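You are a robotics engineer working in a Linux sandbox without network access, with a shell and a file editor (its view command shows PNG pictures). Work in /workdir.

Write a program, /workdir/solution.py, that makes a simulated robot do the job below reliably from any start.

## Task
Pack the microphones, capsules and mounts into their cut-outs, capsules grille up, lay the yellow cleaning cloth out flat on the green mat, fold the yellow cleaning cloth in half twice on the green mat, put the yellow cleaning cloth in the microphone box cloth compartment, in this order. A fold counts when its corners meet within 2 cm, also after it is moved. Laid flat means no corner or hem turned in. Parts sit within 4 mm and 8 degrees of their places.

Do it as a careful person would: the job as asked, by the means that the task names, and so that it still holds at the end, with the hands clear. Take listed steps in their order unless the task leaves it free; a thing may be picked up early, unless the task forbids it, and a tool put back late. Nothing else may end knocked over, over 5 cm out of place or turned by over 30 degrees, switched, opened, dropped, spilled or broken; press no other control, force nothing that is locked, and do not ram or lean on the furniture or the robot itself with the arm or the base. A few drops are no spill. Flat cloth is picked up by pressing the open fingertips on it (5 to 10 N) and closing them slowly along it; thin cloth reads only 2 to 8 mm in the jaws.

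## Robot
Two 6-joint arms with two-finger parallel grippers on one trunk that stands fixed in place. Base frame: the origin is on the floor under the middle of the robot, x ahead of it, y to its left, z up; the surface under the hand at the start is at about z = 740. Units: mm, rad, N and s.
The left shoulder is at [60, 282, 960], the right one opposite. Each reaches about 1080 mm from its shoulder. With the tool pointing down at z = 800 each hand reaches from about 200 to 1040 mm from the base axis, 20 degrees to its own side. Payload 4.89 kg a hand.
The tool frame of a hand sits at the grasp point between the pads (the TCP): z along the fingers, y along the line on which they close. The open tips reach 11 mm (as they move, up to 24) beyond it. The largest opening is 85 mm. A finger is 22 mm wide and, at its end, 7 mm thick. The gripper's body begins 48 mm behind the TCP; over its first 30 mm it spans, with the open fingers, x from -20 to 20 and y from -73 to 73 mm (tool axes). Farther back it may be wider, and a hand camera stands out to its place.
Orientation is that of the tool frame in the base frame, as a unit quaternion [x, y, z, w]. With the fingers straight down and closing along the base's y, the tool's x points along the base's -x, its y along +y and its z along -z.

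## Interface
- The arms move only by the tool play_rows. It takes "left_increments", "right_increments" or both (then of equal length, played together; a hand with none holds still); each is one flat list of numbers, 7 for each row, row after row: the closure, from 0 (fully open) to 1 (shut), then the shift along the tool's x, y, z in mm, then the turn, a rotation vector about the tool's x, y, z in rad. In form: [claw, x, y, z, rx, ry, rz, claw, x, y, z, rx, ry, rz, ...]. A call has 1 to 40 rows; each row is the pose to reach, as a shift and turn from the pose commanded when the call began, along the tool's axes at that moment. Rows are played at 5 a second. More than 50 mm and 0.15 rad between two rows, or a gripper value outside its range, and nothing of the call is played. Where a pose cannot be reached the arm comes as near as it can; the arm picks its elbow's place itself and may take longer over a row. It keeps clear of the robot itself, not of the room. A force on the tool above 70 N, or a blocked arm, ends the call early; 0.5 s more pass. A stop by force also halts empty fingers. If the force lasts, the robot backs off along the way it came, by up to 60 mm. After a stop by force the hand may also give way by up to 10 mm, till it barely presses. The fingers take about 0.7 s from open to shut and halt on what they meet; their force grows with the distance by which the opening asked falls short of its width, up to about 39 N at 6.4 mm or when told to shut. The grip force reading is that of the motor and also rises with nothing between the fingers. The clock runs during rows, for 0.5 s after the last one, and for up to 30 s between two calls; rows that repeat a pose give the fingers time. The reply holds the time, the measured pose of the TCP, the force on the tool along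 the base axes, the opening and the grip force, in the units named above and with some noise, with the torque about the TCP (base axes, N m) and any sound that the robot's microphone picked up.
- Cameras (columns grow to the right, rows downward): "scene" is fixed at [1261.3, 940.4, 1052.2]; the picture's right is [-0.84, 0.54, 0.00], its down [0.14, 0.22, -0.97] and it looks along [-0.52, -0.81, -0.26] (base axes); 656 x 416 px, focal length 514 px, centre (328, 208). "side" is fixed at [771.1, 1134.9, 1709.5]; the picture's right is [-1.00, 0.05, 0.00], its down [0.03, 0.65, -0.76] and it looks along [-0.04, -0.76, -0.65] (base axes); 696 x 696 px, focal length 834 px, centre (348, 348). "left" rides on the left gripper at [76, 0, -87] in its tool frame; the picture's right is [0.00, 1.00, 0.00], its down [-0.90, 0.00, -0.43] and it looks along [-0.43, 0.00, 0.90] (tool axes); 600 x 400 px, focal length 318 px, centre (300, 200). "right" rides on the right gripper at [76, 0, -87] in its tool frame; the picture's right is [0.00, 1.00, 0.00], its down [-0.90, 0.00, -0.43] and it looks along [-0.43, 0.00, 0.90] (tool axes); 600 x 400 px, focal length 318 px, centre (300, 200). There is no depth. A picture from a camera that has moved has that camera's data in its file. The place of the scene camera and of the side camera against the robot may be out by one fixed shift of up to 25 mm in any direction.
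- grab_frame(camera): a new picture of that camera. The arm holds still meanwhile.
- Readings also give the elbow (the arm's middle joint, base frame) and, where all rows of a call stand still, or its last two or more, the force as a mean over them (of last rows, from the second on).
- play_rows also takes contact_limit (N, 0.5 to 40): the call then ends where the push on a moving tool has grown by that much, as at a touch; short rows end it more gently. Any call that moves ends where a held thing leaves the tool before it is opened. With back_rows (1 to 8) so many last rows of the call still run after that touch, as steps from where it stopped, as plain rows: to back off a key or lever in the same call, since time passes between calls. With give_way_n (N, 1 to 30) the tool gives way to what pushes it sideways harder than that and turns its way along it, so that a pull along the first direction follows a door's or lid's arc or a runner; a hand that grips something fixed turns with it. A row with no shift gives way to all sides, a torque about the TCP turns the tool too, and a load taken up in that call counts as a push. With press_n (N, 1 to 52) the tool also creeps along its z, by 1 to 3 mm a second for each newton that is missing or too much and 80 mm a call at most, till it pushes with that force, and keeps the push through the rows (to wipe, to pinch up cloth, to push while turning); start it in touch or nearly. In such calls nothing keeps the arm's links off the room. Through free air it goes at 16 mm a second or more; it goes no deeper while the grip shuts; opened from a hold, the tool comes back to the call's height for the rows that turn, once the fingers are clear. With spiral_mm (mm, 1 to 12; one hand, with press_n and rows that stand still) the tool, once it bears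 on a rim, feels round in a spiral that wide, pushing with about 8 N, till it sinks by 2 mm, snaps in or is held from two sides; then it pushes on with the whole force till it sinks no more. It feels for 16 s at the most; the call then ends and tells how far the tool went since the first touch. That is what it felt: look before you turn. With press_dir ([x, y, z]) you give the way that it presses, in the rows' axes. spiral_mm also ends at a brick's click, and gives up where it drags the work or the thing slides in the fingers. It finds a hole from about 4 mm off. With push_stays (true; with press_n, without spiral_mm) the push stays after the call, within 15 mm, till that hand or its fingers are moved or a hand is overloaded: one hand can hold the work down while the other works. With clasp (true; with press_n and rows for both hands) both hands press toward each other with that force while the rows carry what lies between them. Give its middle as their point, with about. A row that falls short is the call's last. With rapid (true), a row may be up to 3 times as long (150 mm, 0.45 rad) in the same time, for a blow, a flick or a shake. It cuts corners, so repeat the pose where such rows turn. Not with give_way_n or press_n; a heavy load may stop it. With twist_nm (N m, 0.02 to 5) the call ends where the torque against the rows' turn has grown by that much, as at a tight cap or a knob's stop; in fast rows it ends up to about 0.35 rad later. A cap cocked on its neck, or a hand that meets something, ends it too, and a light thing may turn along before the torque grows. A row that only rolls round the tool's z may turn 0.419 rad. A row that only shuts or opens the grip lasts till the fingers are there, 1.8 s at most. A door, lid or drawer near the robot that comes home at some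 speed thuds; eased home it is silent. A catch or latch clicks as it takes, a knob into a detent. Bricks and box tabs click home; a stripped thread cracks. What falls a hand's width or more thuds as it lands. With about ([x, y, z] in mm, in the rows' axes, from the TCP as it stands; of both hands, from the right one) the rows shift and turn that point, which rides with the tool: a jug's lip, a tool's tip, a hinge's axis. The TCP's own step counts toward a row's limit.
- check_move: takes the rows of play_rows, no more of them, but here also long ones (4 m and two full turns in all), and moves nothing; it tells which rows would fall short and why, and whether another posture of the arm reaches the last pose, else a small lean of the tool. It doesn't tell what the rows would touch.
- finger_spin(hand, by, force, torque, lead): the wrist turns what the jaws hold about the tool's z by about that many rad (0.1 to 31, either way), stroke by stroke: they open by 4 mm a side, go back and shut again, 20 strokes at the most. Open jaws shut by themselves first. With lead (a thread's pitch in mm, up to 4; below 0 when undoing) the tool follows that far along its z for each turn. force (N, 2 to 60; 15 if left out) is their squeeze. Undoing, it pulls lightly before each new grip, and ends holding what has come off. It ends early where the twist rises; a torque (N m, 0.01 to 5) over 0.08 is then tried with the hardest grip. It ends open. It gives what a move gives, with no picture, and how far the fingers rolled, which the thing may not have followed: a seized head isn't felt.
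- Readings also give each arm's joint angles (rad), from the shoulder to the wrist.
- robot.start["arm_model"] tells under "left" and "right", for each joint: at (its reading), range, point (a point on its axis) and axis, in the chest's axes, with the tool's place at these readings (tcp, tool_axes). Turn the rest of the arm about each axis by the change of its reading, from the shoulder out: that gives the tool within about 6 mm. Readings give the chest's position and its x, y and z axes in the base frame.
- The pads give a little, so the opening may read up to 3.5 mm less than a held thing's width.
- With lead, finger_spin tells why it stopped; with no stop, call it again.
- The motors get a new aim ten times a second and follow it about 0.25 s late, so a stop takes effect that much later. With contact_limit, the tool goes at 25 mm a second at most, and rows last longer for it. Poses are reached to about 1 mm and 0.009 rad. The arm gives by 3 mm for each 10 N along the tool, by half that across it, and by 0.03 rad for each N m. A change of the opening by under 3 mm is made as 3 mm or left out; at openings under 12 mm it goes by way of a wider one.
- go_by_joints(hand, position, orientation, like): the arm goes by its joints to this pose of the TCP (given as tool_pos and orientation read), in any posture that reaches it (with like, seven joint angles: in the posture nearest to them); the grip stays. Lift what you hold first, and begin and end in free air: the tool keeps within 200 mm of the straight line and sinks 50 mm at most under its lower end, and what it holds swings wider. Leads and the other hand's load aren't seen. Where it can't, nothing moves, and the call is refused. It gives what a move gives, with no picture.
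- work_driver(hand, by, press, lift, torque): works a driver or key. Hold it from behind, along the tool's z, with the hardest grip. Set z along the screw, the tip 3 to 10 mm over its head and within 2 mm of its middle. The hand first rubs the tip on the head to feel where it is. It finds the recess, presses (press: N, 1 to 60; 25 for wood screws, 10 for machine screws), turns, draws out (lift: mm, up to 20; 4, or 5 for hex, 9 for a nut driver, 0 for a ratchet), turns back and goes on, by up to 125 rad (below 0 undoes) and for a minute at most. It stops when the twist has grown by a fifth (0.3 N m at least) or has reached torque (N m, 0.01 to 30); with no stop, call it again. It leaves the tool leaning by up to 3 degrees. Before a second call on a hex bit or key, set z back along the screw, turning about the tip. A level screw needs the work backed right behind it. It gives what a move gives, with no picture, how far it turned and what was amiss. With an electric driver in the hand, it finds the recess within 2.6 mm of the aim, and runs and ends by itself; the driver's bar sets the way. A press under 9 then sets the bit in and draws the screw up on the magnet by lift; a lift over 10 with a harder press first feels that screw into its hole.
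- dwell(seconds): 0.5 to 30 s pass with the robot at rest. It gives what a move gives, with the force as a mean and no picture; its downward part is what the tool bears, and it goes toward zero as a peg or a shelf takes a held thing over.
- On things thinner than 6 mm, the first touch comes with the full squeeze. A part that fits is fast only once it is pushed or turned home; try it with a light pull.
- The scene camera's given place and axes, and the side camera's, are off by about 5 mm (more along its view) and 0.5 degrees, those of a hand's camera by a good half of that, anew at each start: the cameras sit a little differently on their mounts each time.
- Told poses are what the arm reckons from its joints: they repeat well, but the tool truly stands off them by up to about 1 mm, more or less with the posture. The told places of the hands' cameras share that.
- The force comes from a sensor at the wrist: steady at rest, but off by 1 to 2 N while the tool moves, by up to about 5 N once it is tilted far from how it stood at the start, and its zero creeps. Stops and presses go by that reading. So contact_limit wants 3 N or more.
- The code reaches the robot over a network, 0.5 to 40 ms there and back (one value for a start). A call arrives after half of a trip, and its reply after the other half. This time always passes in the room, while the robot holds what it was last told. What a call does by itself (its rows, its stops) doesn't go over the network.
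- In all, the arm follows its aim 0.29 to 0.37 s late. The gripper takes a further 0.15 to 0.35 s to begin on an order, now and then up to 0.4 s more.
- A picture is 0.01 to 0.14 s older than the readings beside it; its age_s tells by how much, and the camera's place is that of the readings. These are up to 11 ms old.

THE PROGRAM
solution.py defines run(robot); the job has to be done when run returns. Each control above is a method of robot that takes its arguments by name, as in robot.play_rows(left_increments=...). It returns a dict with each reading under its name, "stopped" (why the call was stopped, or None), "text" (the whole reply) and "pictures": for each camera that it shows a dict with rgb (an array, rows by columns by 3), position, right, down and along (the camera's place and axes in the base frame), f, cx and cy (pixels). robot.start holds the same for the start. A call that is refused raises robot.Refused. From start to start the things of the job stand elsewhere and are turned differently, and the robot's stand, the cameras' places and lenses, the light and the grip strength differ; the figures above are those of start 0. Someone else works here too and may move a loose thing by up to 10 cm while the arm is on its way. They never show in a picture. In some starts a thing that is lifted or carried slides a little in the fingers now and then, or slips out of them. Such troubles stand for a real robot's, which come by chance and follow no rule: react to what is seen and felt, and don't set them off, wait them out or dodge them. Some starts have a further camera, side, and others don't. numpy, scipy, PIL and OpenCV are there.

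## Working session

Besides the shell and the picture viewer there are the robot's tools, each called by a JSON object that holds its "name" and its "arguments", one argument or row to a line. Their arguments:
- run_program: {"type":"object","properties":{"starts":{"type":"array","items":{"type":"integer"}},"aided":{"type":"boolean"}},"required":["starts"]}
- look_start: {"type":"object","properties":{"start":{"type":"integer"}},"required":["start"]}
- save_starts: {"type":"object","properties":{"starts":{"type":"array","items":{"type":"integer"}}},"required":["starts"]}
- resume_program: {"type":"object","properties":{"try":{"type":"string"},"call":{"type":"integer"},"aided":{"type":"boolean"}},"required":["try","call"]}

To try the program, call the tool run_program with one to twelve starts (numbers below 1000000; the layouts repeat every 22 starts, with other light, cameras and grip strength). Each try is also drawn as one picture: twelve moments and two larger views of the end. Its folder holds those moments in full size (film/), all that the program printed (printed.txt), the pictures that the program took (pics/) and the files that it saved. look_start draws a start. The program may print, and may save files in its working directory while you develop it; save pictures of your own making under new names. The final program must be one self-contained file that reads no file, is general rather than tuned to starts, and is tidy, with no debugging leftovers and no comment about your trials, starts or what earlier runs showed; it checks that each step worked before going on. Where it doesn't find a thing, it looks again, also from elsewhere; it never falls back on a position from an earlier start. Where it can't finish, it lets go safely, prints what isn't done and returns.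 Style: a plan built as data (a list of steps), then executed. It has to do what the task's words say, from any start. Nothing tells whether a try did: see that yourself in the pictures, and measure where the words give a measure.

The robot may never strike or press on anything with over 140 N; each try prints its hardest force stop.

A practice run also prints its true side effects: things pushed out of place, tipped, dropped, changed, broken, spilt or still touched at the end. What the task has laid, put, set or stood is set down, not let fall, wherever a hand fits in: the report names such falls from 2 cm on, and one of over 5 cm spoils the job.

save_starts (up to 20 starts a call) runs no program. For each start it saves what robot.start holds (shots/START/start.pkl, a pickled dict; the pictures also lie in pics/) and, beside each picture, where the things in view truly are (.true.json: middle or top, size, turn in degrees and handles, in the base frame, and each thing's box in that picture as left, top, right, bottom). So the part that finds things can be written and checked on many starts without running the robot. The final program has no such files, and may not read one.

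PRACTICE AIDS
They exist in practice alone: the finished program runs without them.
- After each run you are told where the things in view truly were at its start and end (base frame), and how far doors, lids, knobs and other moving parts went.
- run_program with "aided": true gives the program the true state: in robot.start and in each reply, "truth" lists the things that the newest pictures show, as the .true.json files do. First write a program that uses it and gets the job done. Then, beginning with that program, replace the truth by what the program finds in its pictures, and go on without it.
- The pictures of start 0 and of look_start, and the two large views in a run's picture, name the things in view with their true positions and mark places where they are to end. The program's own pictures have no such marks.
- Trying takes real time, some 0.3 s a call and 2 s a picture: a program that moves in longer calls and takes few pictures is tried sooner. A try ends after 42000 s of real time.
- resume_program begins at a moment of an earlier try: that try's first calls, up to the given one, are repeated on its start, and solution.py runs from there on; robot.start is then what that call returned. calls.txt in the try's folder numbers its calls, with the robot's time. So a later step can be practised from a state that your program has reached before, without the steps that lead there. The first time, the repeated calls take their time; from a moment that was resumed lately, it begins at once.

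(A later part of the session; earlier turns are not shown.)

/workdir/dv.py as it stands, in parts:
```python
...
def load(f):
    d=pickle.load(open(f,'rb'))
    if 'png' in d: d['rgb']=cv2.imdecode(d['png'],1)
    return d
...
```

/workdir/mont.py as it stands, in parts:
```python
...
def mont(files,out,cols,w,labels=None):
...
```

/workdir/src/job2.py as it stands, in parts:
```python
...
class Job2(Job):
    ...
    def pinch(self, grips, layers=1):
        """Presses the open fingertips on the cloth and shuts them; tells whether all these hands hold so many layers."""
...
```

```bash
cd /workdir; cat src/job2.py; ls runs/014_start0 runs/015_start7
```

```text
PINCH, LAYER = 24.0, 2.0          # the opening with which a pinch begins; the cloth's thickness
RIGHT_HEM = -192.0                # the mat's y at which the cloth's right hem is to lie
HANG = 335.0                      # height from which the cloth hangs free
Grip = namedtuple("Grip", "cost corner inset swing tip yaw lean dodge")
Landing = namedtuple("Landing", "spot axes corner flipped")


class Job2(Job):
    mat = None
    cloth = None
    home = None

    def on_mat(self, x, y, z=0.0):
        return placed(self.mat, [x, y, z])

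    def locate_mat(self):
        for picture in self.scan():
            chart = Chart(picture, np.array([650.0, 0, 0]), 700.0, 0.0, 5.0)
            for green in blobs(chart.shows("green"), 400)[:1]:
                around = chart.points[green].mean(0)
                mat, share = find_mat(self.look("left", around, 560), around)
                log("mat", mat, share)
                if share > 0.45:
                    self.mat = mat
                    return
        raise Halt("the mat is not to be seen")

    # ------------------------------------------------------------ moving the box

    def parking(self):
        """The nearest pose for the box, over bare table, that leaves the mat free and the compartment within reach."""
        bare = False
        for y in (-500, -230):
            picture = self.look("right", self.on_mat(100, y), 520, self.mat[2] + np.pi / 2)
            chart, seen = bare_table(picture, self.mat, self.box)
            bare = bare | seen
        room = chart.scale * ndimage.distance_transform_edt(~ndimage.binary_propagation(
            ndimage.binary_opening(~bare, np.ones((2, 1))) | ndimage.binary_opening(~bare, np.ones((1, 2))), mask=~bare))
        rim = np.c_[np.array(rectangle((0, 0), BOX_HALF, 0, 25, (0, 0), "red"))[:, :2], np.zeros(44)]
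        shifts = np.array([self.on_mat(x, y) - self.on_mat(0, 0) for x in range(-300, 451, 15) for y in range(-330, 100, 15)])
        best, least = None, np.inf
        for twist in np.radians(np.arange(-60, 61, 10)):
            def swept(points, share):
                return placed(self.box + [0, 0, share * twist], points) + share * shifts[:, None]

            cost = np.linalg.norm(shifts, axis=1) + 200 * abs(twist)
            for share in (0.25, 0.5, 0.75, 1.0):
                cells = chart.cell(swept(rim, share))
                cost += 20 * np.maximum(14 * min(1, 2 * share) - sample(room.astype(np.float32), cells), 0).sum(1)
            x, y, _ = np.moveaxis(within(self.mat, swept(rim, 1.0)), 2, 0)
            cost += 10 * np.maximum(np.minimum(y + 238, 250 - x), 0).max(1)
            middle = swept([[0, COMPARTMENT, 0]], 1.0)[:, 0, :2]
            cost += 3 * sum(np.maximum(np.linalg.norm(middle - arm.base[:2], axis=1) - 820, 0) for arm in self.arms.values())
            if cost.min() < least:
                best, least = self.box + np.r_[shifts[cost.argmin(), :2], twist], cost.min()
        log("parking", within(self.mat, at(best, 0))[:2], (best - self.box)[:2], np.degrees(best[2] - self.box[2]), least)
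        return best

    def shift_box(self, goal, tolerance):
        """Slides the box by its divider to this pose."""
        for attempt in range(5):
            self.inspect(attempt)
            goal = np.r_[goal[:2], self.box[2] + wrap(goal[2] - self.box[2])]
            miss = np.linalg.norm((goal - self.box)[:2]) + 150 * abs(goal[2] - self.box[2])
            log("box miss", miss)
            if miss < tolerance:
                return

            def pose(box, side, lean):
                return placed(box, [0, DIVIDER, FOAM + 2.5 + 11 * abs(np.sin(lean))]), tool_down(box[2] + side, lean)

            choices = []
            for hand, arm in self.arms.items():
                for side in (0, np.pi):
                    for lean in np.arange(-0.5, 0.51, 0.05):
                        poses = [pose(self.box + share * (goal - self.box), side, lean) for share in (0, 0.33, 0.67, 1)]
                        rolls = np.array([arm.posture(*each)[1] for each in poses])
                        if np.ptp(rolls) < 2.5 and all(arm.reaches(tip + UP * rise, axes, 6) for tip, axes in poses for rise in (0, 55)):
                            choices.append((6 * abs(lean) + 0.1 * abs(rolls).max() + 0.8 * (hand not in self.errors), hand, side, lean))
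            if not choices:
                break
            _, hand, side, lean = min(choices)
            tip, axes = pose(self.box, side, lean)
            self.go(hand, at(tip, TABLE + HOVER), axes)
            if hand in self.errors and not self.track_box(self.picture(hand)):
                continue
            tip, axes = pose(self.box, side, lean)
            self.must(self.rig.move(step=10, hold=1, **{hand: [(at(tip, TABLE + 48), axes, 24.0)]}))
            if not self.rig.move(options={"contact_limit": 5}, **{hand: [(tip,)]}):
                self.rig.move(**{hand: [(None, None, 0.0)]})
                if 1.0 < self.rig.read(hand, "opening") < 8.0:
                    self.rig.move(step=12, hold=1, **{hand: [pose(goal, side, lean)]})
                    self.box = goal
            self.let_go(hand, 24.0)
        raise Halt("the box does not come to its place")

    # ------------------------------------------------------------ taking and laying the cloth

    def see_cloth(self):
        """The outline of the whole cloth, seen from above."""
        around = self.on_mat(0, 100) if self.cloth is None else self.cloth
        for attempt in range(6):
            yaw = self.mat[2] + (0.0, 0.7, -0.5)[attempt % 3]
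            picture = self.look("left", around - 25 * heading(yaw), 540 + 25 * attempt, yaw)
            outline, whole = yellow_area(picture, around)
            if outline is None:
                around = self.on_mat(*[(0, 300), (200, 0), (-100, -200)][attempt % 3])
                continue
            self.cloth = (outline.min(0) + outline.max(0)) / 2
            if whole and np.linalg.norm(self.cloth - around) < 120:
                return outline
            around = self.cloth
        raise Halt("the cloth is not to be seen")

    def grips(self, hand, corner, closing, deeper=0.0):
        """Ways to stand with both fingertips on the corner; first come the upright ones that close along this direction."""
        arm, found = self.arms[hand], []
        for swing in np.radians(np.arange(-90, 91, 15)):
            inset = 22.0 + deeper + 7.0 * min(abs(swing) / 0.78, 1.0)
            spot, line = at(corner.point - inset * corner.out, TABLE), angle_of(corner.out) + swing
            if clearance(spot, self.box, BOX_HALF) < 28 or within(self.mat, spot)[0] < -MAT_HALF[0] - 20:
                continue
            for yaw in (line + np.pi / 2, line - np.pi / 2):
                least = arm.upright([spot, spot + UP * 60], yaw)
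                for lean in () if least is None else (least, least + 0.16, least - 0.16):
                    tip = spot + heading(yaw) * np.clip(40 * lean, -5, 5) + UP * (11 * abs(np.sin(lean)) - 0.6)
                    if abs(lean) < 0.63 and arm.reaches(tip, tool_down(yaw, lean)):
                        cost = (abs(wrap(line - closing)) + 1.5 * max(0, abs(swing) - 0.8) + 1.5 * abs(lean)
                                + 0.05 * abs(arm.posture(tip, tool_down(yaw, lean))[1]))
                        found.append(Grip(cost, corner, inset, swing, tip, yaw, lean, lean - least))
        return sorted(found, key=lambda grip: grip.cost)

    def landing(self, grip, point, out, flipped):
        """Where the hand lets go so that its corner comes to lie at this point, pointing out this way."""
        line = angle_of(out) + (-grip.swing if flipped else grip.swing)
        yaw = grip.yaw + line + np.pi * flipped - angle_of(grip.corner.out) - grip.swing
        return Landing(at(point - grip.inset * out - PINCH / 2 * heading(line), TABLE), tool_down(yaw, grip.dodge),
                       at(point, TABLE), flipped)

    def choose(self, aims, flipped):
        """aims: for each hand (corner, closing, deeper, goal point, goal out). The best grips that can also land, or None."""
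        options = []
        for hand, (corner, closing, deeper, point, out) in aims.items():
            arm, own = self.arms[hand], []
            for grip in self.grips(hand, corner, closing, deeper):
                landing = self.landing(grip, point, out, flipped)
                poses = [(grip.tip, tool_down(grip.yaw, grip.lean)), (landing.spot, arm.stretched(landing.spot, landing.axes))]
                if arm.turns(poses) and arm.reaches(*poses[1]):
                    own.append((grip, poses))
            options.append(own[:45])
        for choice in sorted(itertools.product(*options), key=lambda choice: sum(grip.cost for grip, _ in choice)):
            poses = dict(zip(aims, (poses for _, poses in choice)))
            if len(aims) == 1 or all(self.rig.room(left, right) > 4 for left, right in zip(poses["left"], poses["right"])):
                return dict(zip(aims, (grip for grip, _ in choice)))
        return None

    def pinch(self, grips, layers=1):
        """Presses the open fingertips on the cloth and shuts them; tells whether all these hands hold so many layers."""
        rig, missing = self.rig, list(grips)
        for attempt in range(3):
            poses = {hand: (grips[hand].tip - 4 * attempt * grips[hand].corner.out + UP * LAYER * (layers - 1),
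                            tool_down(grips[hand].yaw, grips[hand].lean)) for hand in missing}
            width = PINCH + 4 * attempt
            ways = {hand: [(at(self.arms[hand].tip, max(self.arms[hand].tip[2], TABLE + 60)),), (tip + UP * 75, axes, width),
                           (tip + UP * 30,), (tip + UP * 12,), (tip + UP * 4,)] for hand, (tip, axes) in poses.items()}
            if rig.move(**ways):
                break
            openings = [width] * 4 + list(np.linspace(width, 0, V["steps"] + 1)[1:])
            rig.play({hand: [(tip + UP * 4, axes, opening) for opening in openings] for hand, (tip, axes) in poses.items()},
                     press_n=8 + attempt)
            rig.move(step=8, hold=1, **{hand: [(self.arms[hand].tip + UP * 16,)] for hand in missing})
            for hand in missing:
                self.arms[hand].sync(rig.reply)
            log("PINCH", attempt, layers, {hand: (rig.read(hand, "opening"), round(np.degrees(grips[hand].swing)), round(np.degrees(grips[hand].lean))) for hand in missing})
            missing = [hand for hand in missing if not self.holds(hand, layers)]
            if not missing:
                return True
            rig.move(**{hand: [(None, None, 36.0)] for hand in missing})
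        self.set_down(grips)
        return False

    def holds(self, hand, layers=1):
        return self.arms[hand].opening == 0 and self.rig.read(hand, "opening") > V["least"][layers]

    def set_down(self, hands):
        """Lowers what the hands hold, lets go and lifts them clear."""
        for hand in hands:
            if self.holds(hand):
                self.rig.move(options={"contact_limit": 5}, **{hand: [(at(self.arms[hand].tip, TABLE + 14),)]})
        self.rig.move(**{hand: [(None, None, 36.0)] for hand in hands})
        self.rig.move(**{hand: [(self.arms[hand].tip + UP * 70,)] for hand in hands})

    def low(self, hand, point, axes, height, opening=0.0):
        """The pose over this point at which the lowest edge of the fingers is so high over the table."""
        axes = self.arms[hand].stretched(at(point, TABLE + height), axes)
        return at(point, TABLE + height + 11 * abs(axes[2, 0]) + (7 + opening / 2) * abs(axes[2, 1])), axes, opening

    def lay(self, ways, landings, height, sweep=True):
        """Carries the cloth along the ways, lowers it, and smooths each pinched corner out with the opened fingers."""
        down, off = {}, {}
        for hand, (spot, axes, corner, flipped) in landings.items():
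            way = unit(corner - spot)
            down[hand] = ways[hand] + [self.low(hand, spot + way * along, axes, height + over)
                                       for along, over in (((-16, 14), (0, 0)) if flipped else ((3, 12), (0, 0)))]
            shares = (0, 0, 0, 0, 0.15, 0.3, 0.45, 0.6, 0.8, 1.0, 1.2) if sweep else (0, 0, 0, 0, 0)
            off[hand] = [self.low(hand, spot + share * (corner - spot), axes, height, 14.0 if sweep else 30.0) for share in shares]
            off[hand] += [(off[hand][-1][0] + UP * rise,) for rise in (10, 35, 75)]
        stopped = self.rig.move(step=32, hold=1, **down)
        log("LAID", stopped, [self.rig.read(hand, "opening") for hand in landings])
        if stopped:
            self.set_down(landings)
            return False
        if V["closeups"]:
            [self.rig.picture(hand) for hand in landings]
        if self.rig.move(**off):
            self.set_down(landings)
        return True

    # ------------------------------------------------------------ laying it flat

    def front(self):
        """The mat's x at which the cloth's near hem is to lie."""
        return next((x for x in np.arange(-183, -100, 8.0) if self.arms["left"].reaches(self.on_mat(x, 80), tool_down(0), 40)), -105)

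    def trail(self, way):
        """A corner brought along this way to the mat's right side: its place and direction."""
        return self.on_mat(self.front() + 150, -205), heading(self.mat[2] - np.pi / 2)

    def fetch(self, corner):
        """Draws the cloth out by this corner to the mat's right side, where both hands reach it."""
        point, out = self.trail(None)
        flipped = corner.out @ out < -0.3
        grips = self.choose({"left": (corner, angle_of(corner.out), 0.0, point, out)}, flipped)
        if grips is None:
            return False
        log("FETCH", within(self.mat, corner.point), round(trueness(corner), 2), flipped)
        if self.pinch(grips):
            landing = self.landing(grips["left"], point, out, flipped)
            start = self.arms["left"].tip
            way = [(at(start + 0.3 * (landing.spot - start), TABLE + V["lift"]),), (landing.spot - 40 * out + UP * 35, landing.axes)]
            self.lay({"left": way}, {"left": landing}, LAYER + 0.5)
            self.cloth = point - 190 * out
        return True

    def pairs(self, corners, random):
        """Pairs of tips for the left and the right hand with their worth; the ends of one hem are worth most."""
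        ahead, pairs = heading(self.mat[2]), []
        for left, right in itertools.permutations(corners, 2):
            apart, along = np.linalg.norm(left.point - right.point), unit(left.point - right.point)
            if 100 < apart < SIDE + 22:
                hem = apart > SIDE - 25 and min(max(way @ along for way in right.hems), max(-way @ along for way in left.hems)) > 0.95
                sure = [trueness(left), trueness(right)]
                worth = (sum(sure) + hem * (0.3 + sure[0] * sure[1]) + 0.3 * apart / SIDE + 0.15 * random.random()
                         + 0.2 * np.cross(ahead, along)[2] + 1.0 * hem * (ahead @ (left.out + right.out) > 1.0))
                pairs.append((worth, left, right))
        return sorted(pairs, key=lambda pair: -pair[0])

    def spread(self, left, right):
        """Hangs the cloth from these two tips, stretches it and draws it down flat; False if the hands can't take them."""
        rig, ahead = self.rig, heading(self.mat[2])
        aside, near = np.cross(UP, ahead), self.front()
        outward = np.cross(left.point - right.point, UP)
        flipped = outward @ (left.out + right.out) > 0
        outs = {"left": unit(aside - ahead), "right": unit(-aside - ahead)}
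        aims = {}
        for hand, corner, y in (("left", left, RIGHT_HEM + SIDE), ("right", right, RIGHT_HEM)):
            swing = np.clip(wrap(angle_of(outward * (1 if flipped else -1)) - angle_of(corner.out)), -0.8, 0.8) * V["across"]
            aims[hand] = corner, angle_of(corner.out) + swing, 0.0, self.on_mat(near, y), outs[hand]
        grips = self.choose(aims, flipped)
        if grips is None:
            return False
        log("SPREAD", flipped, [(within(self.mat, c.point)[:2].round().tolist(), round(trueness(c), 2)) for c in (left, right)])
        if not self.pinch(grips):
            return True
        landings = {hand: self.landing(grips[hand], *aims[hand][3:], flipped) for hand in HANDS}
        y = within(self.mat, landings["right"].spot)[1]
        x = next((x for x in np.arange(near + 390, 0, -10.0) if all(
            arm.reaches(tip, arm.stretched(tip, landings[hand].axes)) for hand, arm in self.arms.items()
            for tip in [self.on_mat(x, y + SIDE * (hand == "left"), HANG)])), 0.0)

        def poses(x, z, width):
            return {hand: (self.on_mat(x, y + width * (hand == "left"), z), landings[hand].axes) for hand in HANDS}

        width = np.clip(np.linalg.norm(self.arms["left"].tip - self.arms["right"].tip) - 10, 150, SIDE - 50)
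        if rig.move(step=40, **{hand: [(self.arms[hand].tip + UP * 130,), pose] for hand, pose in poses(x, HANG, width).items()}):
            self.set_down(HANDS)
            return True
        taut = rig.move(step=4, options={"contact_limit": 3}, left=[poses(x, HANG, SIDE + 5)["left"]])
        width = np.linalg.norm(self.arms["left"].tip - self.arms["right"].tip) - V["slack"]
        log("WIDTH", round(width), bool(taut), [rig.read(hand, "opening") for hand in HANDS], x)
        if not (taut and all(map(self.holds, HANDS))):
            self.string_out(grips)
            return True
        shift = landings["right"].spot + width * aside - landings["left"].spot
        shift = aside * (shift @ aside)
        landings["left"] = landings["left"]._replace(spot=landings["left"].spot + shift, corner=landings["left"].corner + shift)
        ways = {hand: [poses(x, z, width)[hand] for x, z in ((x, HANG), (x - 5, HANG - 25), (near + 90, 45))] for hand in HANDS}
        self.lay(ways, landings, LAYER + V["h0"])
        self.cloth = self.on_mat(near + SIDE / 2, RIGHT_HEM + SIDE / 2)
        return True

    def string_out(self, grips):
        """Lets the cloth hang from one hand and lays it out lengthwise, so that its far corner is told from the others."""
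        hand = "left" if self.holds("left") else "right"
        other = HANDS[hand == "left"]
        self.rig.move(**{other: [(None, None, 36.0)]})
        self.rig.move(**{other: [self.rest_pose(other)]})
        point, out = self.trail(None)
        if not self.holds(hand) or hand == "right":
            return self.set_down([hand])
        landing = self.landing(grips[hand], point, out, False)
        way = [(point - 400 * out + UP * (HANG + 60), landing.axes), (landing.spot - 40 * out + UP * 35,)]
        self.lay({hand: way}, {hand: landing}, LAYER + 0.5)
        self.cloth = point - 190 * out

    # ------------------------------------------------------------ folding

    def fold(self, moves, layers, closing, pull=0.0):
        """moves: for each hand the corner that it takes and the corner on which that is to lie."""
        aims = {}
        for hand, (corner, goal) in moves.items():
            across = angle_of(corner.point - goal.point)
            aims[hand] = (corner, across + (1 - closing) * wrap(angle_of(corner.out) - across), V["deeper"][layers],
                          goal.point + pull * heading(across), goal.out)
        grips = self.choose(aims, True)
        if grips is None or not self.pinch(grips, layers):
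            return None
        return grips

    def turn_over(self, grips, goals, layers, low_start=True):
        ways, landings = {}, {}
        for hand, grip in grips.items():
            landing = landings[hand] = self.landing(grip, goals[hand].point, goals[hand].out, True)
            span = np.linalg.norm(at(grip.corner.point - goals[hand].point, 0)) if low_start else SIDE
            back = unit(at(grip.corner.point - goals[hand].point, 0))
            reach = span / 2 - abs((landing.spot - landing.corner) @ back)
            shape = ((1.65, 0.5), (1.0, 0.85), (0.45, 0.55)) if low_start else ((1.0, 0.85), (0.45, 0.55))
            ways[hand] = [(landing.spot + reach * (along * back + up * UP), landing.axes if along < 1.5 else None) for along, up in shape]
        return self.lay(ways, landings, 2 * layers * LAYER + V["h%d" % layers])
runs/014_start0:
calls.txt
film
film.png
log.txt
p001_left.pkl
p002_left.pkl
p003_left.pkl
p004_left.pkl
p005_left.pkl
p006_left.pkl
p007_left.pkl
p008_left.pkl
p009_left.pkl
p010_left.pkl
p011_left.pkl
p012_left.pkl
p013_left.pkl
pics
printed.txt
solution.py

runs/015_start7:
calls.txt
film
film.png
log.txt
p001_left.pkl
p002_scene.pkl
p003_left.pkl
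p004_left.pkl
p005_scene.pkl
p006_left.pkl
p007_left.pkl
p008_left.pkl
pics
printed.txt
solution.py
```

```bash
cd /workdir; cat > t12.py <<'E'
from st import *
r=sys.argv[1]; ims=[];labs=[]
for f in sorted(glob.glob(r+'/p*.pkl')):
    d=load(f); ims.append(d['rgb']); labs.append(f.split('/')[-1])
mont(ims,'v/a.jpg',int(sys.argv[2]),int(sys.argv[3]),labs)
E
python t12.py runs/015_start7 3 600; cp v/a.jpg v/b.jpg; python t12.py runs/014_start0 4 480; cat runs/015_start7/log.txt | cut -c1-330
```

```text
  #1 t=214.2 n=4 l [774.5, 292.6, 1185.9] F[-0.1, 0.3, -0.2] o84.7 g0.1
  #2 pic p001 left [[785, 502, 741], [570, 309, 741], [761, 94, 741], [937, 292, 741]] 0.97 747.0
STAGE {'name': 'start', 'pic': 1, 't': 214.2, 'true': [[-200.0, 115.0, 1.0], [-216.0, -173.0, 1.0], [71.0, -190.0, 1.0], [56.0, 74.0, 1.0]], 'open': 0.97, 'top': 7.0, 'area': 1.005, 'quad': [[-214.0, -182.0], [76.0, -192.0], [86.0, 106.0], [-206.0, 114.0]], 'gaps': [6.0, 5.0, 22.3, 3.4]}
  #3 t=219.2 n=20 l [867.0, 388.0, 764.8] F[-0.5, 0.5, -0.4] o40.5 g0.1 r [675.9, 208.6, 765.3] F[-0.6, 0.3, 0.1] o40.5 g0.1
  #4 t=226.7 n=6 l [867.9, 388.2, 765.1] F[-1.6, 2.5, 8.1] o2.0 g15.9 r [676.0, 209.3, 765.7] F[-0.9, 1.5, 7.8] o2.0 g13.3
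  #5 t=228.0 n=3 l [867.0, 387.9, 772.0] F[-0.6, 0.0, -0.5] o2.0 g16.0 r [675.7, 208.6, 772.1] F[-0.3, 0.6, 0.1] o2.0 g13.1
PINCH 40 {'left': 1.1, 'right': 1.7} {'left': 2.0, 'right': 2.0}
  #6 t=230.1 n=7 l [866.6, 387.8, 907.9] F[-0.2, 0.0, -0.3] o2.0 g15.6 r [676.2, 207.3, 906.8] F[0.3, 0.5, -1.5] o2.0 g13.2
  #7 pic p002 scene [[876, 404, 758], [678, 195, 753], [673, 186, 751], [859, 394, 766]] 0.09 898.0
  #8 t=234.4 n=18 l [822.4, 433.9, 770.2] F[0.5, -0.1, 0.0] o2.0 g15.6 r [630.7, 253.6, 769.5] F[-0.4, -0.5, 0.0] o2.0 g12.9
LAID None
  #9 pic p003 left [[918, 354, 749], [712, 153, 741], [708, 146, 741], [885, 348, 741]] 0.48 760.0
  #10 t=237.9 n=12 l [797.2, 460.2, 844.5] F[0.2, 0.1, -0.5] o16.1 g0.0 r [605.4, 279.6, 844.0] F[-0.1, 0.1, 0.3] o16.1 g0.0
  #11 t=242.4 n=19 l [747.3, 320.8, 1185.7] F[-0.1, 0.9, -0.3] o84.7 g0.0 r [402.0, -379.6, 1061.7] F[-0.1, 0.7, -0.3] o85.1 g0.1
  #12 pic p004 left [[918, 354, 748], [713, 153, 741], [708, 147, 741], [885, 348, 741]] 0.5 753.0
STAGE {'name': 'fold1', 'pic': 4, 't': 242.4, 'true': [[-1.0, 105.0, 8.0], [-4.0, -182.0, 1.0], [-4.0, -190.0, 1.0], [-21.0, 77.0, 1.0]], 'open': 0.5, 'top': 13.0, 'area': 0.524, 'quad': [[-146.0, -187.0], [2.0, -192.0], [10.0, 109.0], [-140.0, 112.0]], 'gaps': [-0.3, 4.5, 7.0, 2.0]}
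  #13 t=245.7 n=12 l [770.4, 298.4, 766.7] F[-0.7, 0.6, -0.2] o49.9 g0.2
  #14 t=253.4 n=6 l [771.0, 298.5, 765.4] F[0.0, -0.4, 7.8] o4.8 g3.6
  #15 t=255.3 n=3 l [770.5, 299.0, 772.9] F[-0.1, 0.7, -0.3] o2.0 g38.0
PINCH 50 {'left': 1.4} {'left': 2.0}
  #16 t=257.4 n=7 l [770.2, 299.0, 914.1] F[-0.9, 0.0, 0.0] o2.0 g37.9
  #17 pic p005 scene [[835, 283, 765], [830, 267, 766], [839, 270, 776], [802, 279, 789]] 0.09 915.0
  #18 t=261.3 n=16 l [703.3, 237.3, 773.0] F[0.8, 0.7, 1.0] o2.0 g38.0
LAID None
  #19 pic p006 left [[842, 280, 746], [836, 284, 741], [837, 249, 749], [786, 295, 743]] 0.24 786.0
  #20 t=264.8 n=12 l [676.9, 212.1, 843.9] F[-0.2, 0.1, 0.2] o16.1 g0.0
  #21 t=267.7 n=11 l [726.1, 285.0, 1185.6] F[0.5, 0.5, 0.1] o85.1 g0.0
  #22 pic p007 left [[823, 267, 746], [817, 269, 741], [820, 235, 748], [767, 279, 743]] 0.27 765.0
STAGE {'name': 'fold2', 'pic': 7, 't': 267.7, 'true': [[-7.0, -24.0, 6.0], [-13.0, -27.0, 1.0], [13.0, -49.0, 8.0], [-55.0, -55.0, 3.0]], 'open': 0.27, 'top': 25.0, 'area': 0.278, 'quad': [[-143.0, -178.0], [4.0, -174.0], [20.0, -21.0], [-144.0, -20.0]], 'gaps': [6.0, 1.5, 19.6, 8.1]}
  #23 t=270.5 n=9 l [750.2, 231.9, 925.8] F[0.0, 0.7, 0.7] o85.1 g0.1
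  #24 pic p008 left [[823, 267, 746], [817, 269, 741], [820, 235, 748], [767, 279, 743]] 0.27 765.0
```

View /workdir/v/b.jpg

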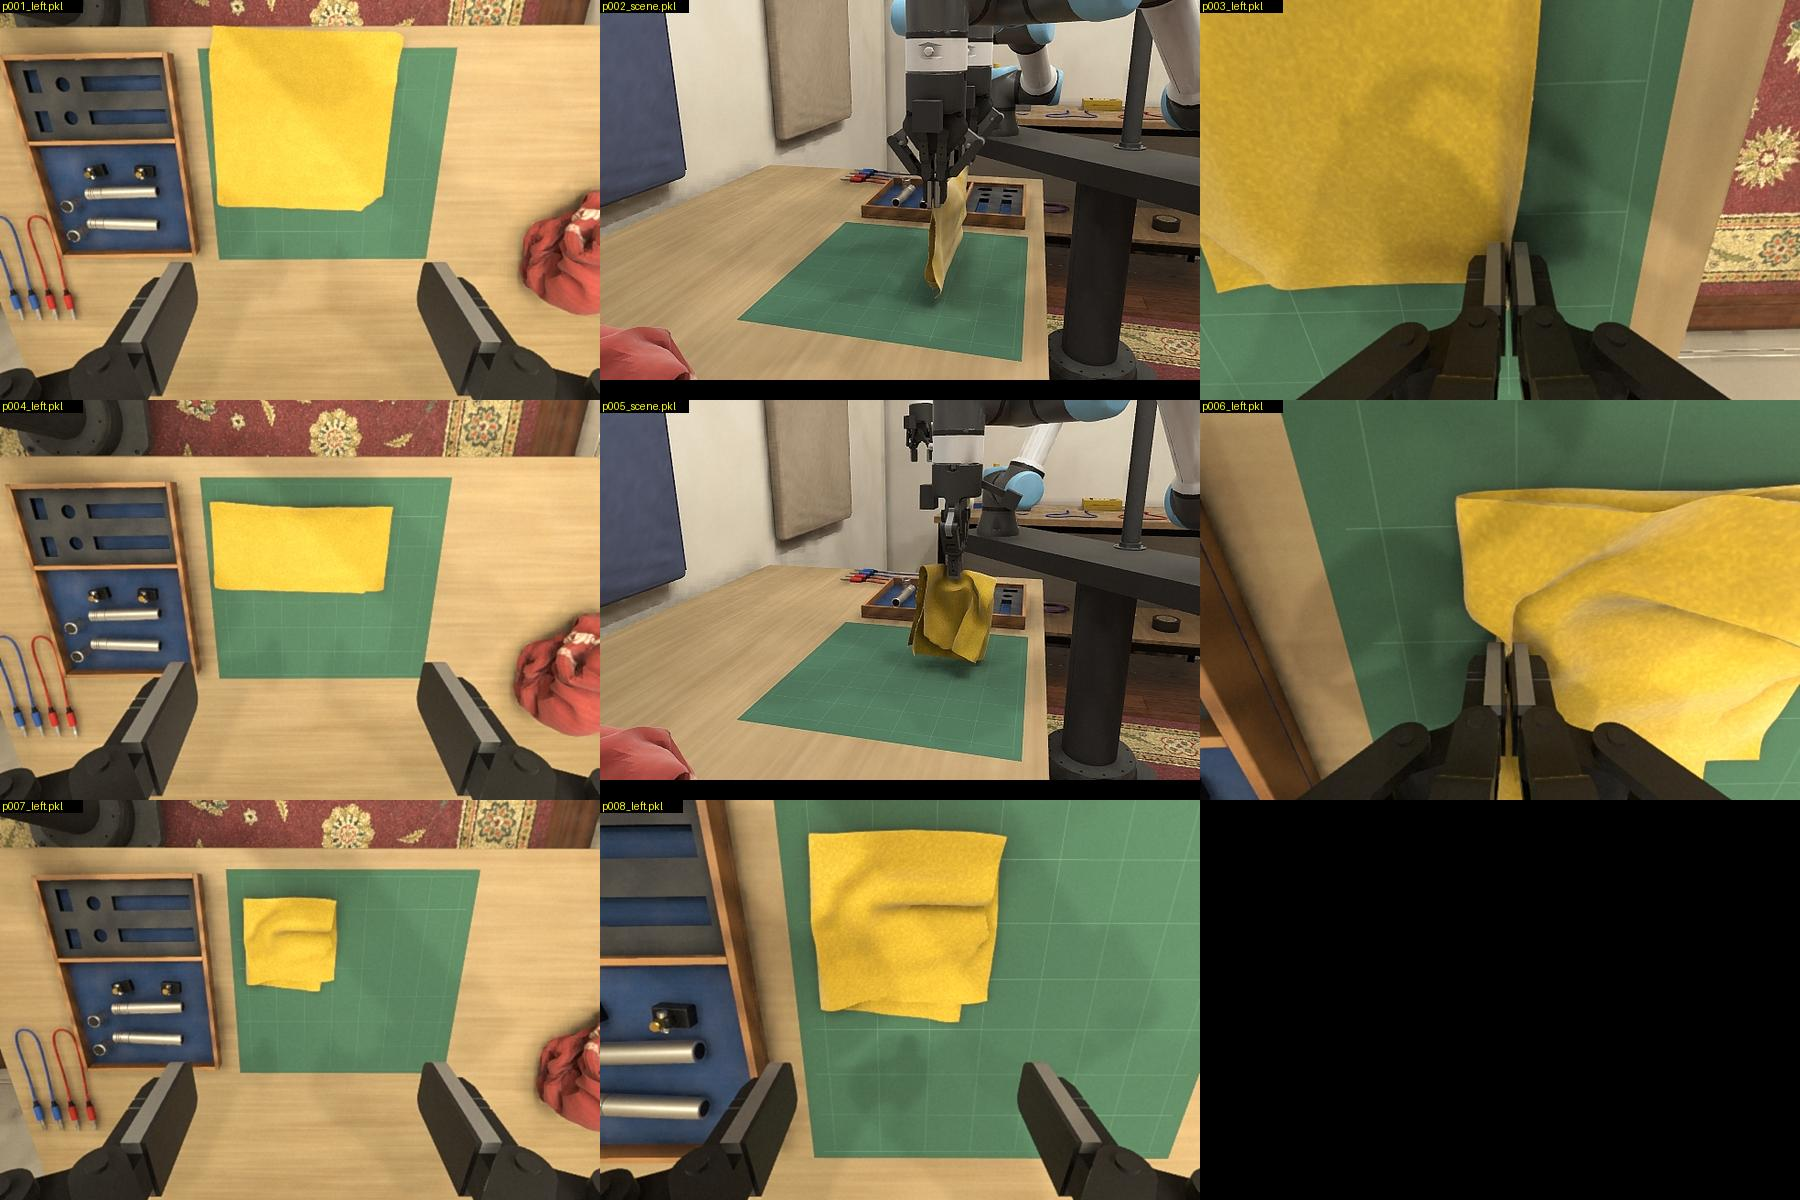

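View /workdir/v/a.jpg

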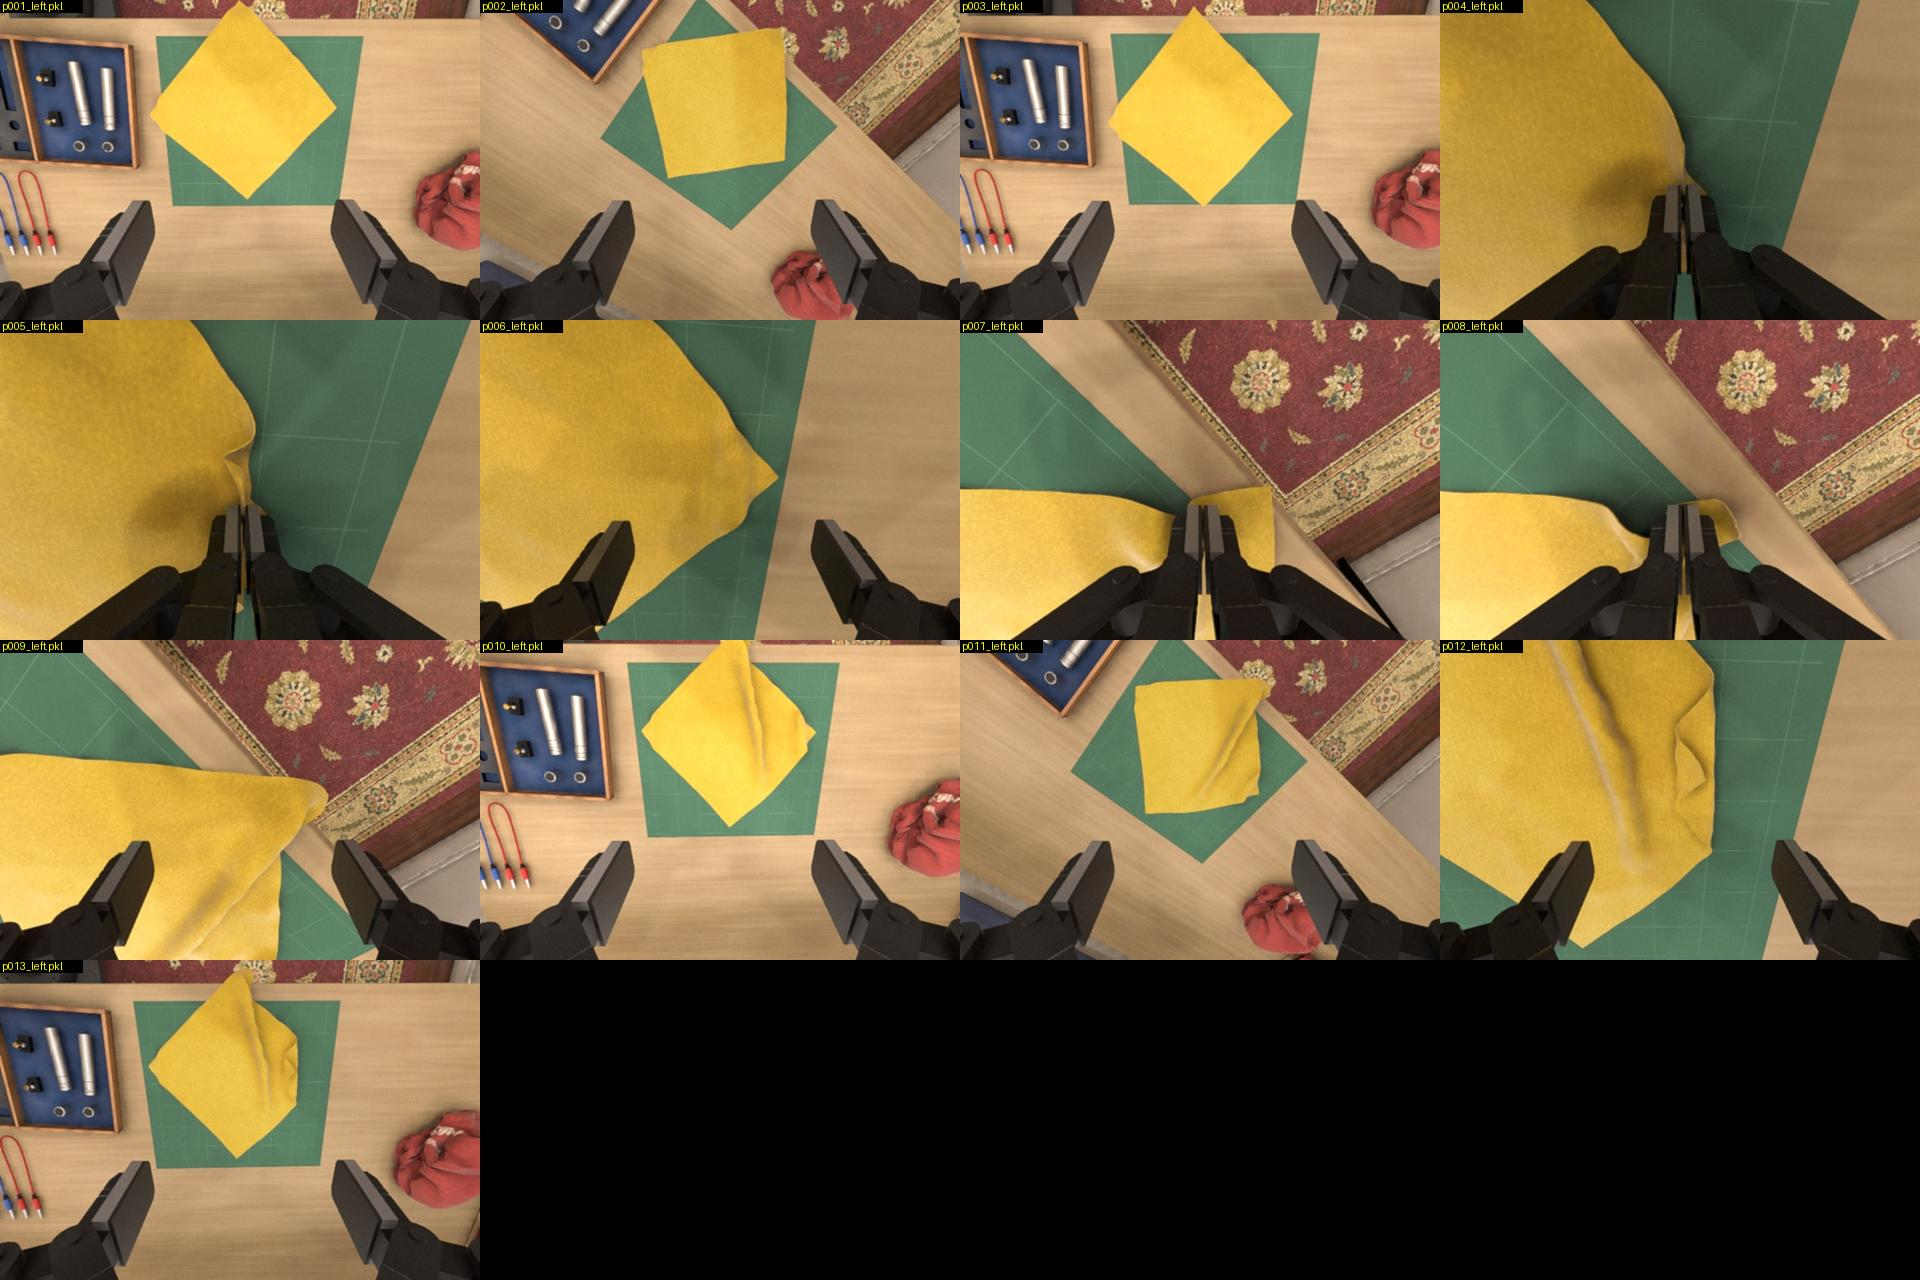

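```bash
cd /workdir
python st.py 013; sed -n 1,14p runs/014_start0/log.txt | cut -c1-200
```

```text
  #1 t=83.2 n=9 l [775.4, 292.1, 1185.9] F[-0.5, 0.1, -0.4] o84.8 g0.2
  #2 pic p001 left [[949, 147, 741], [926, 431, 741], [642, 426, 726], [659, 141, 741]] 0.97 747.0
  #3 t=85.8 n=9 l [761.4, 289.1, 1213.2] F[0.2, 0.0, -1.2] o84.8 g0.0
  #4 pic p002 left [[949, 147, 741], [926, 431, 741], [642, 426, 726], [659, 141, 741]] 0.97 747.0
STAGE {'name': 'start', 'pic': 2, 't': 85.8, 'true': [[167.0, -20.0, 1.0], [-50.0, 165.0, 1.0], [-247.0, -40.0, -14.0], [-34.0, -229.0, 1.0]], 'open': 0.97, 'top': 7.0, 'area': 1.005, 'quad': [[-250.0
  #5 t=89.5 n=14 l [932.2, 162.7, 767.5] F[0.1, 0.0, 0.2] o0.0 g31.6
  #6 t=91.5 n=10 l [952.9, 142.8, 765.6] F[-0.6, 1.0, 3.9] o0.0 g31.5
  #7 t=92.5 n=2 l [952.9, 141.6, 823.4] F[-0.1, 0.2, -1.4] o0.0 g32.1
  #8 t=95.8 n=13 l [786.0, 296.8, 1184.5] F[0.7, 0.2, -0.5] o85.2 g0.0
  #9 pic p003 left [[965, 129, 741], [941, 419, 741], [654, 413, 742], [676, 129, 741]] 0.97 747.0
STAGE {'name': 'dragged', 'pic': 3, 't': 95.8, 'true': [[191.0, -21.0, 1.0], [-31.0, 167.0, 1.0], [-230.0, -40.0, 2.0], [-13.0, -226.0, 1.0]], 'open': 0.97, 'top': 7.0, 'area': 1.009, 'quad': [[-229.0
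  #10 t=99.2 n=13 l [918.3, 397.3, 766.5] F[-0.3, 0.1, 0.6] o32.0 g0.1
  #11 t=102.2 n=6 l [918.8, 397.0, 765.7] F[0.5, -0.6, 7.9] o2.0 g38.5
  #12 t=103.4 n=3 l [917.5, 397.1, 772.8] F[-0.2, 0.4, -0.5] o2.0 g39.2
```

View /workdir/v/a.jpg

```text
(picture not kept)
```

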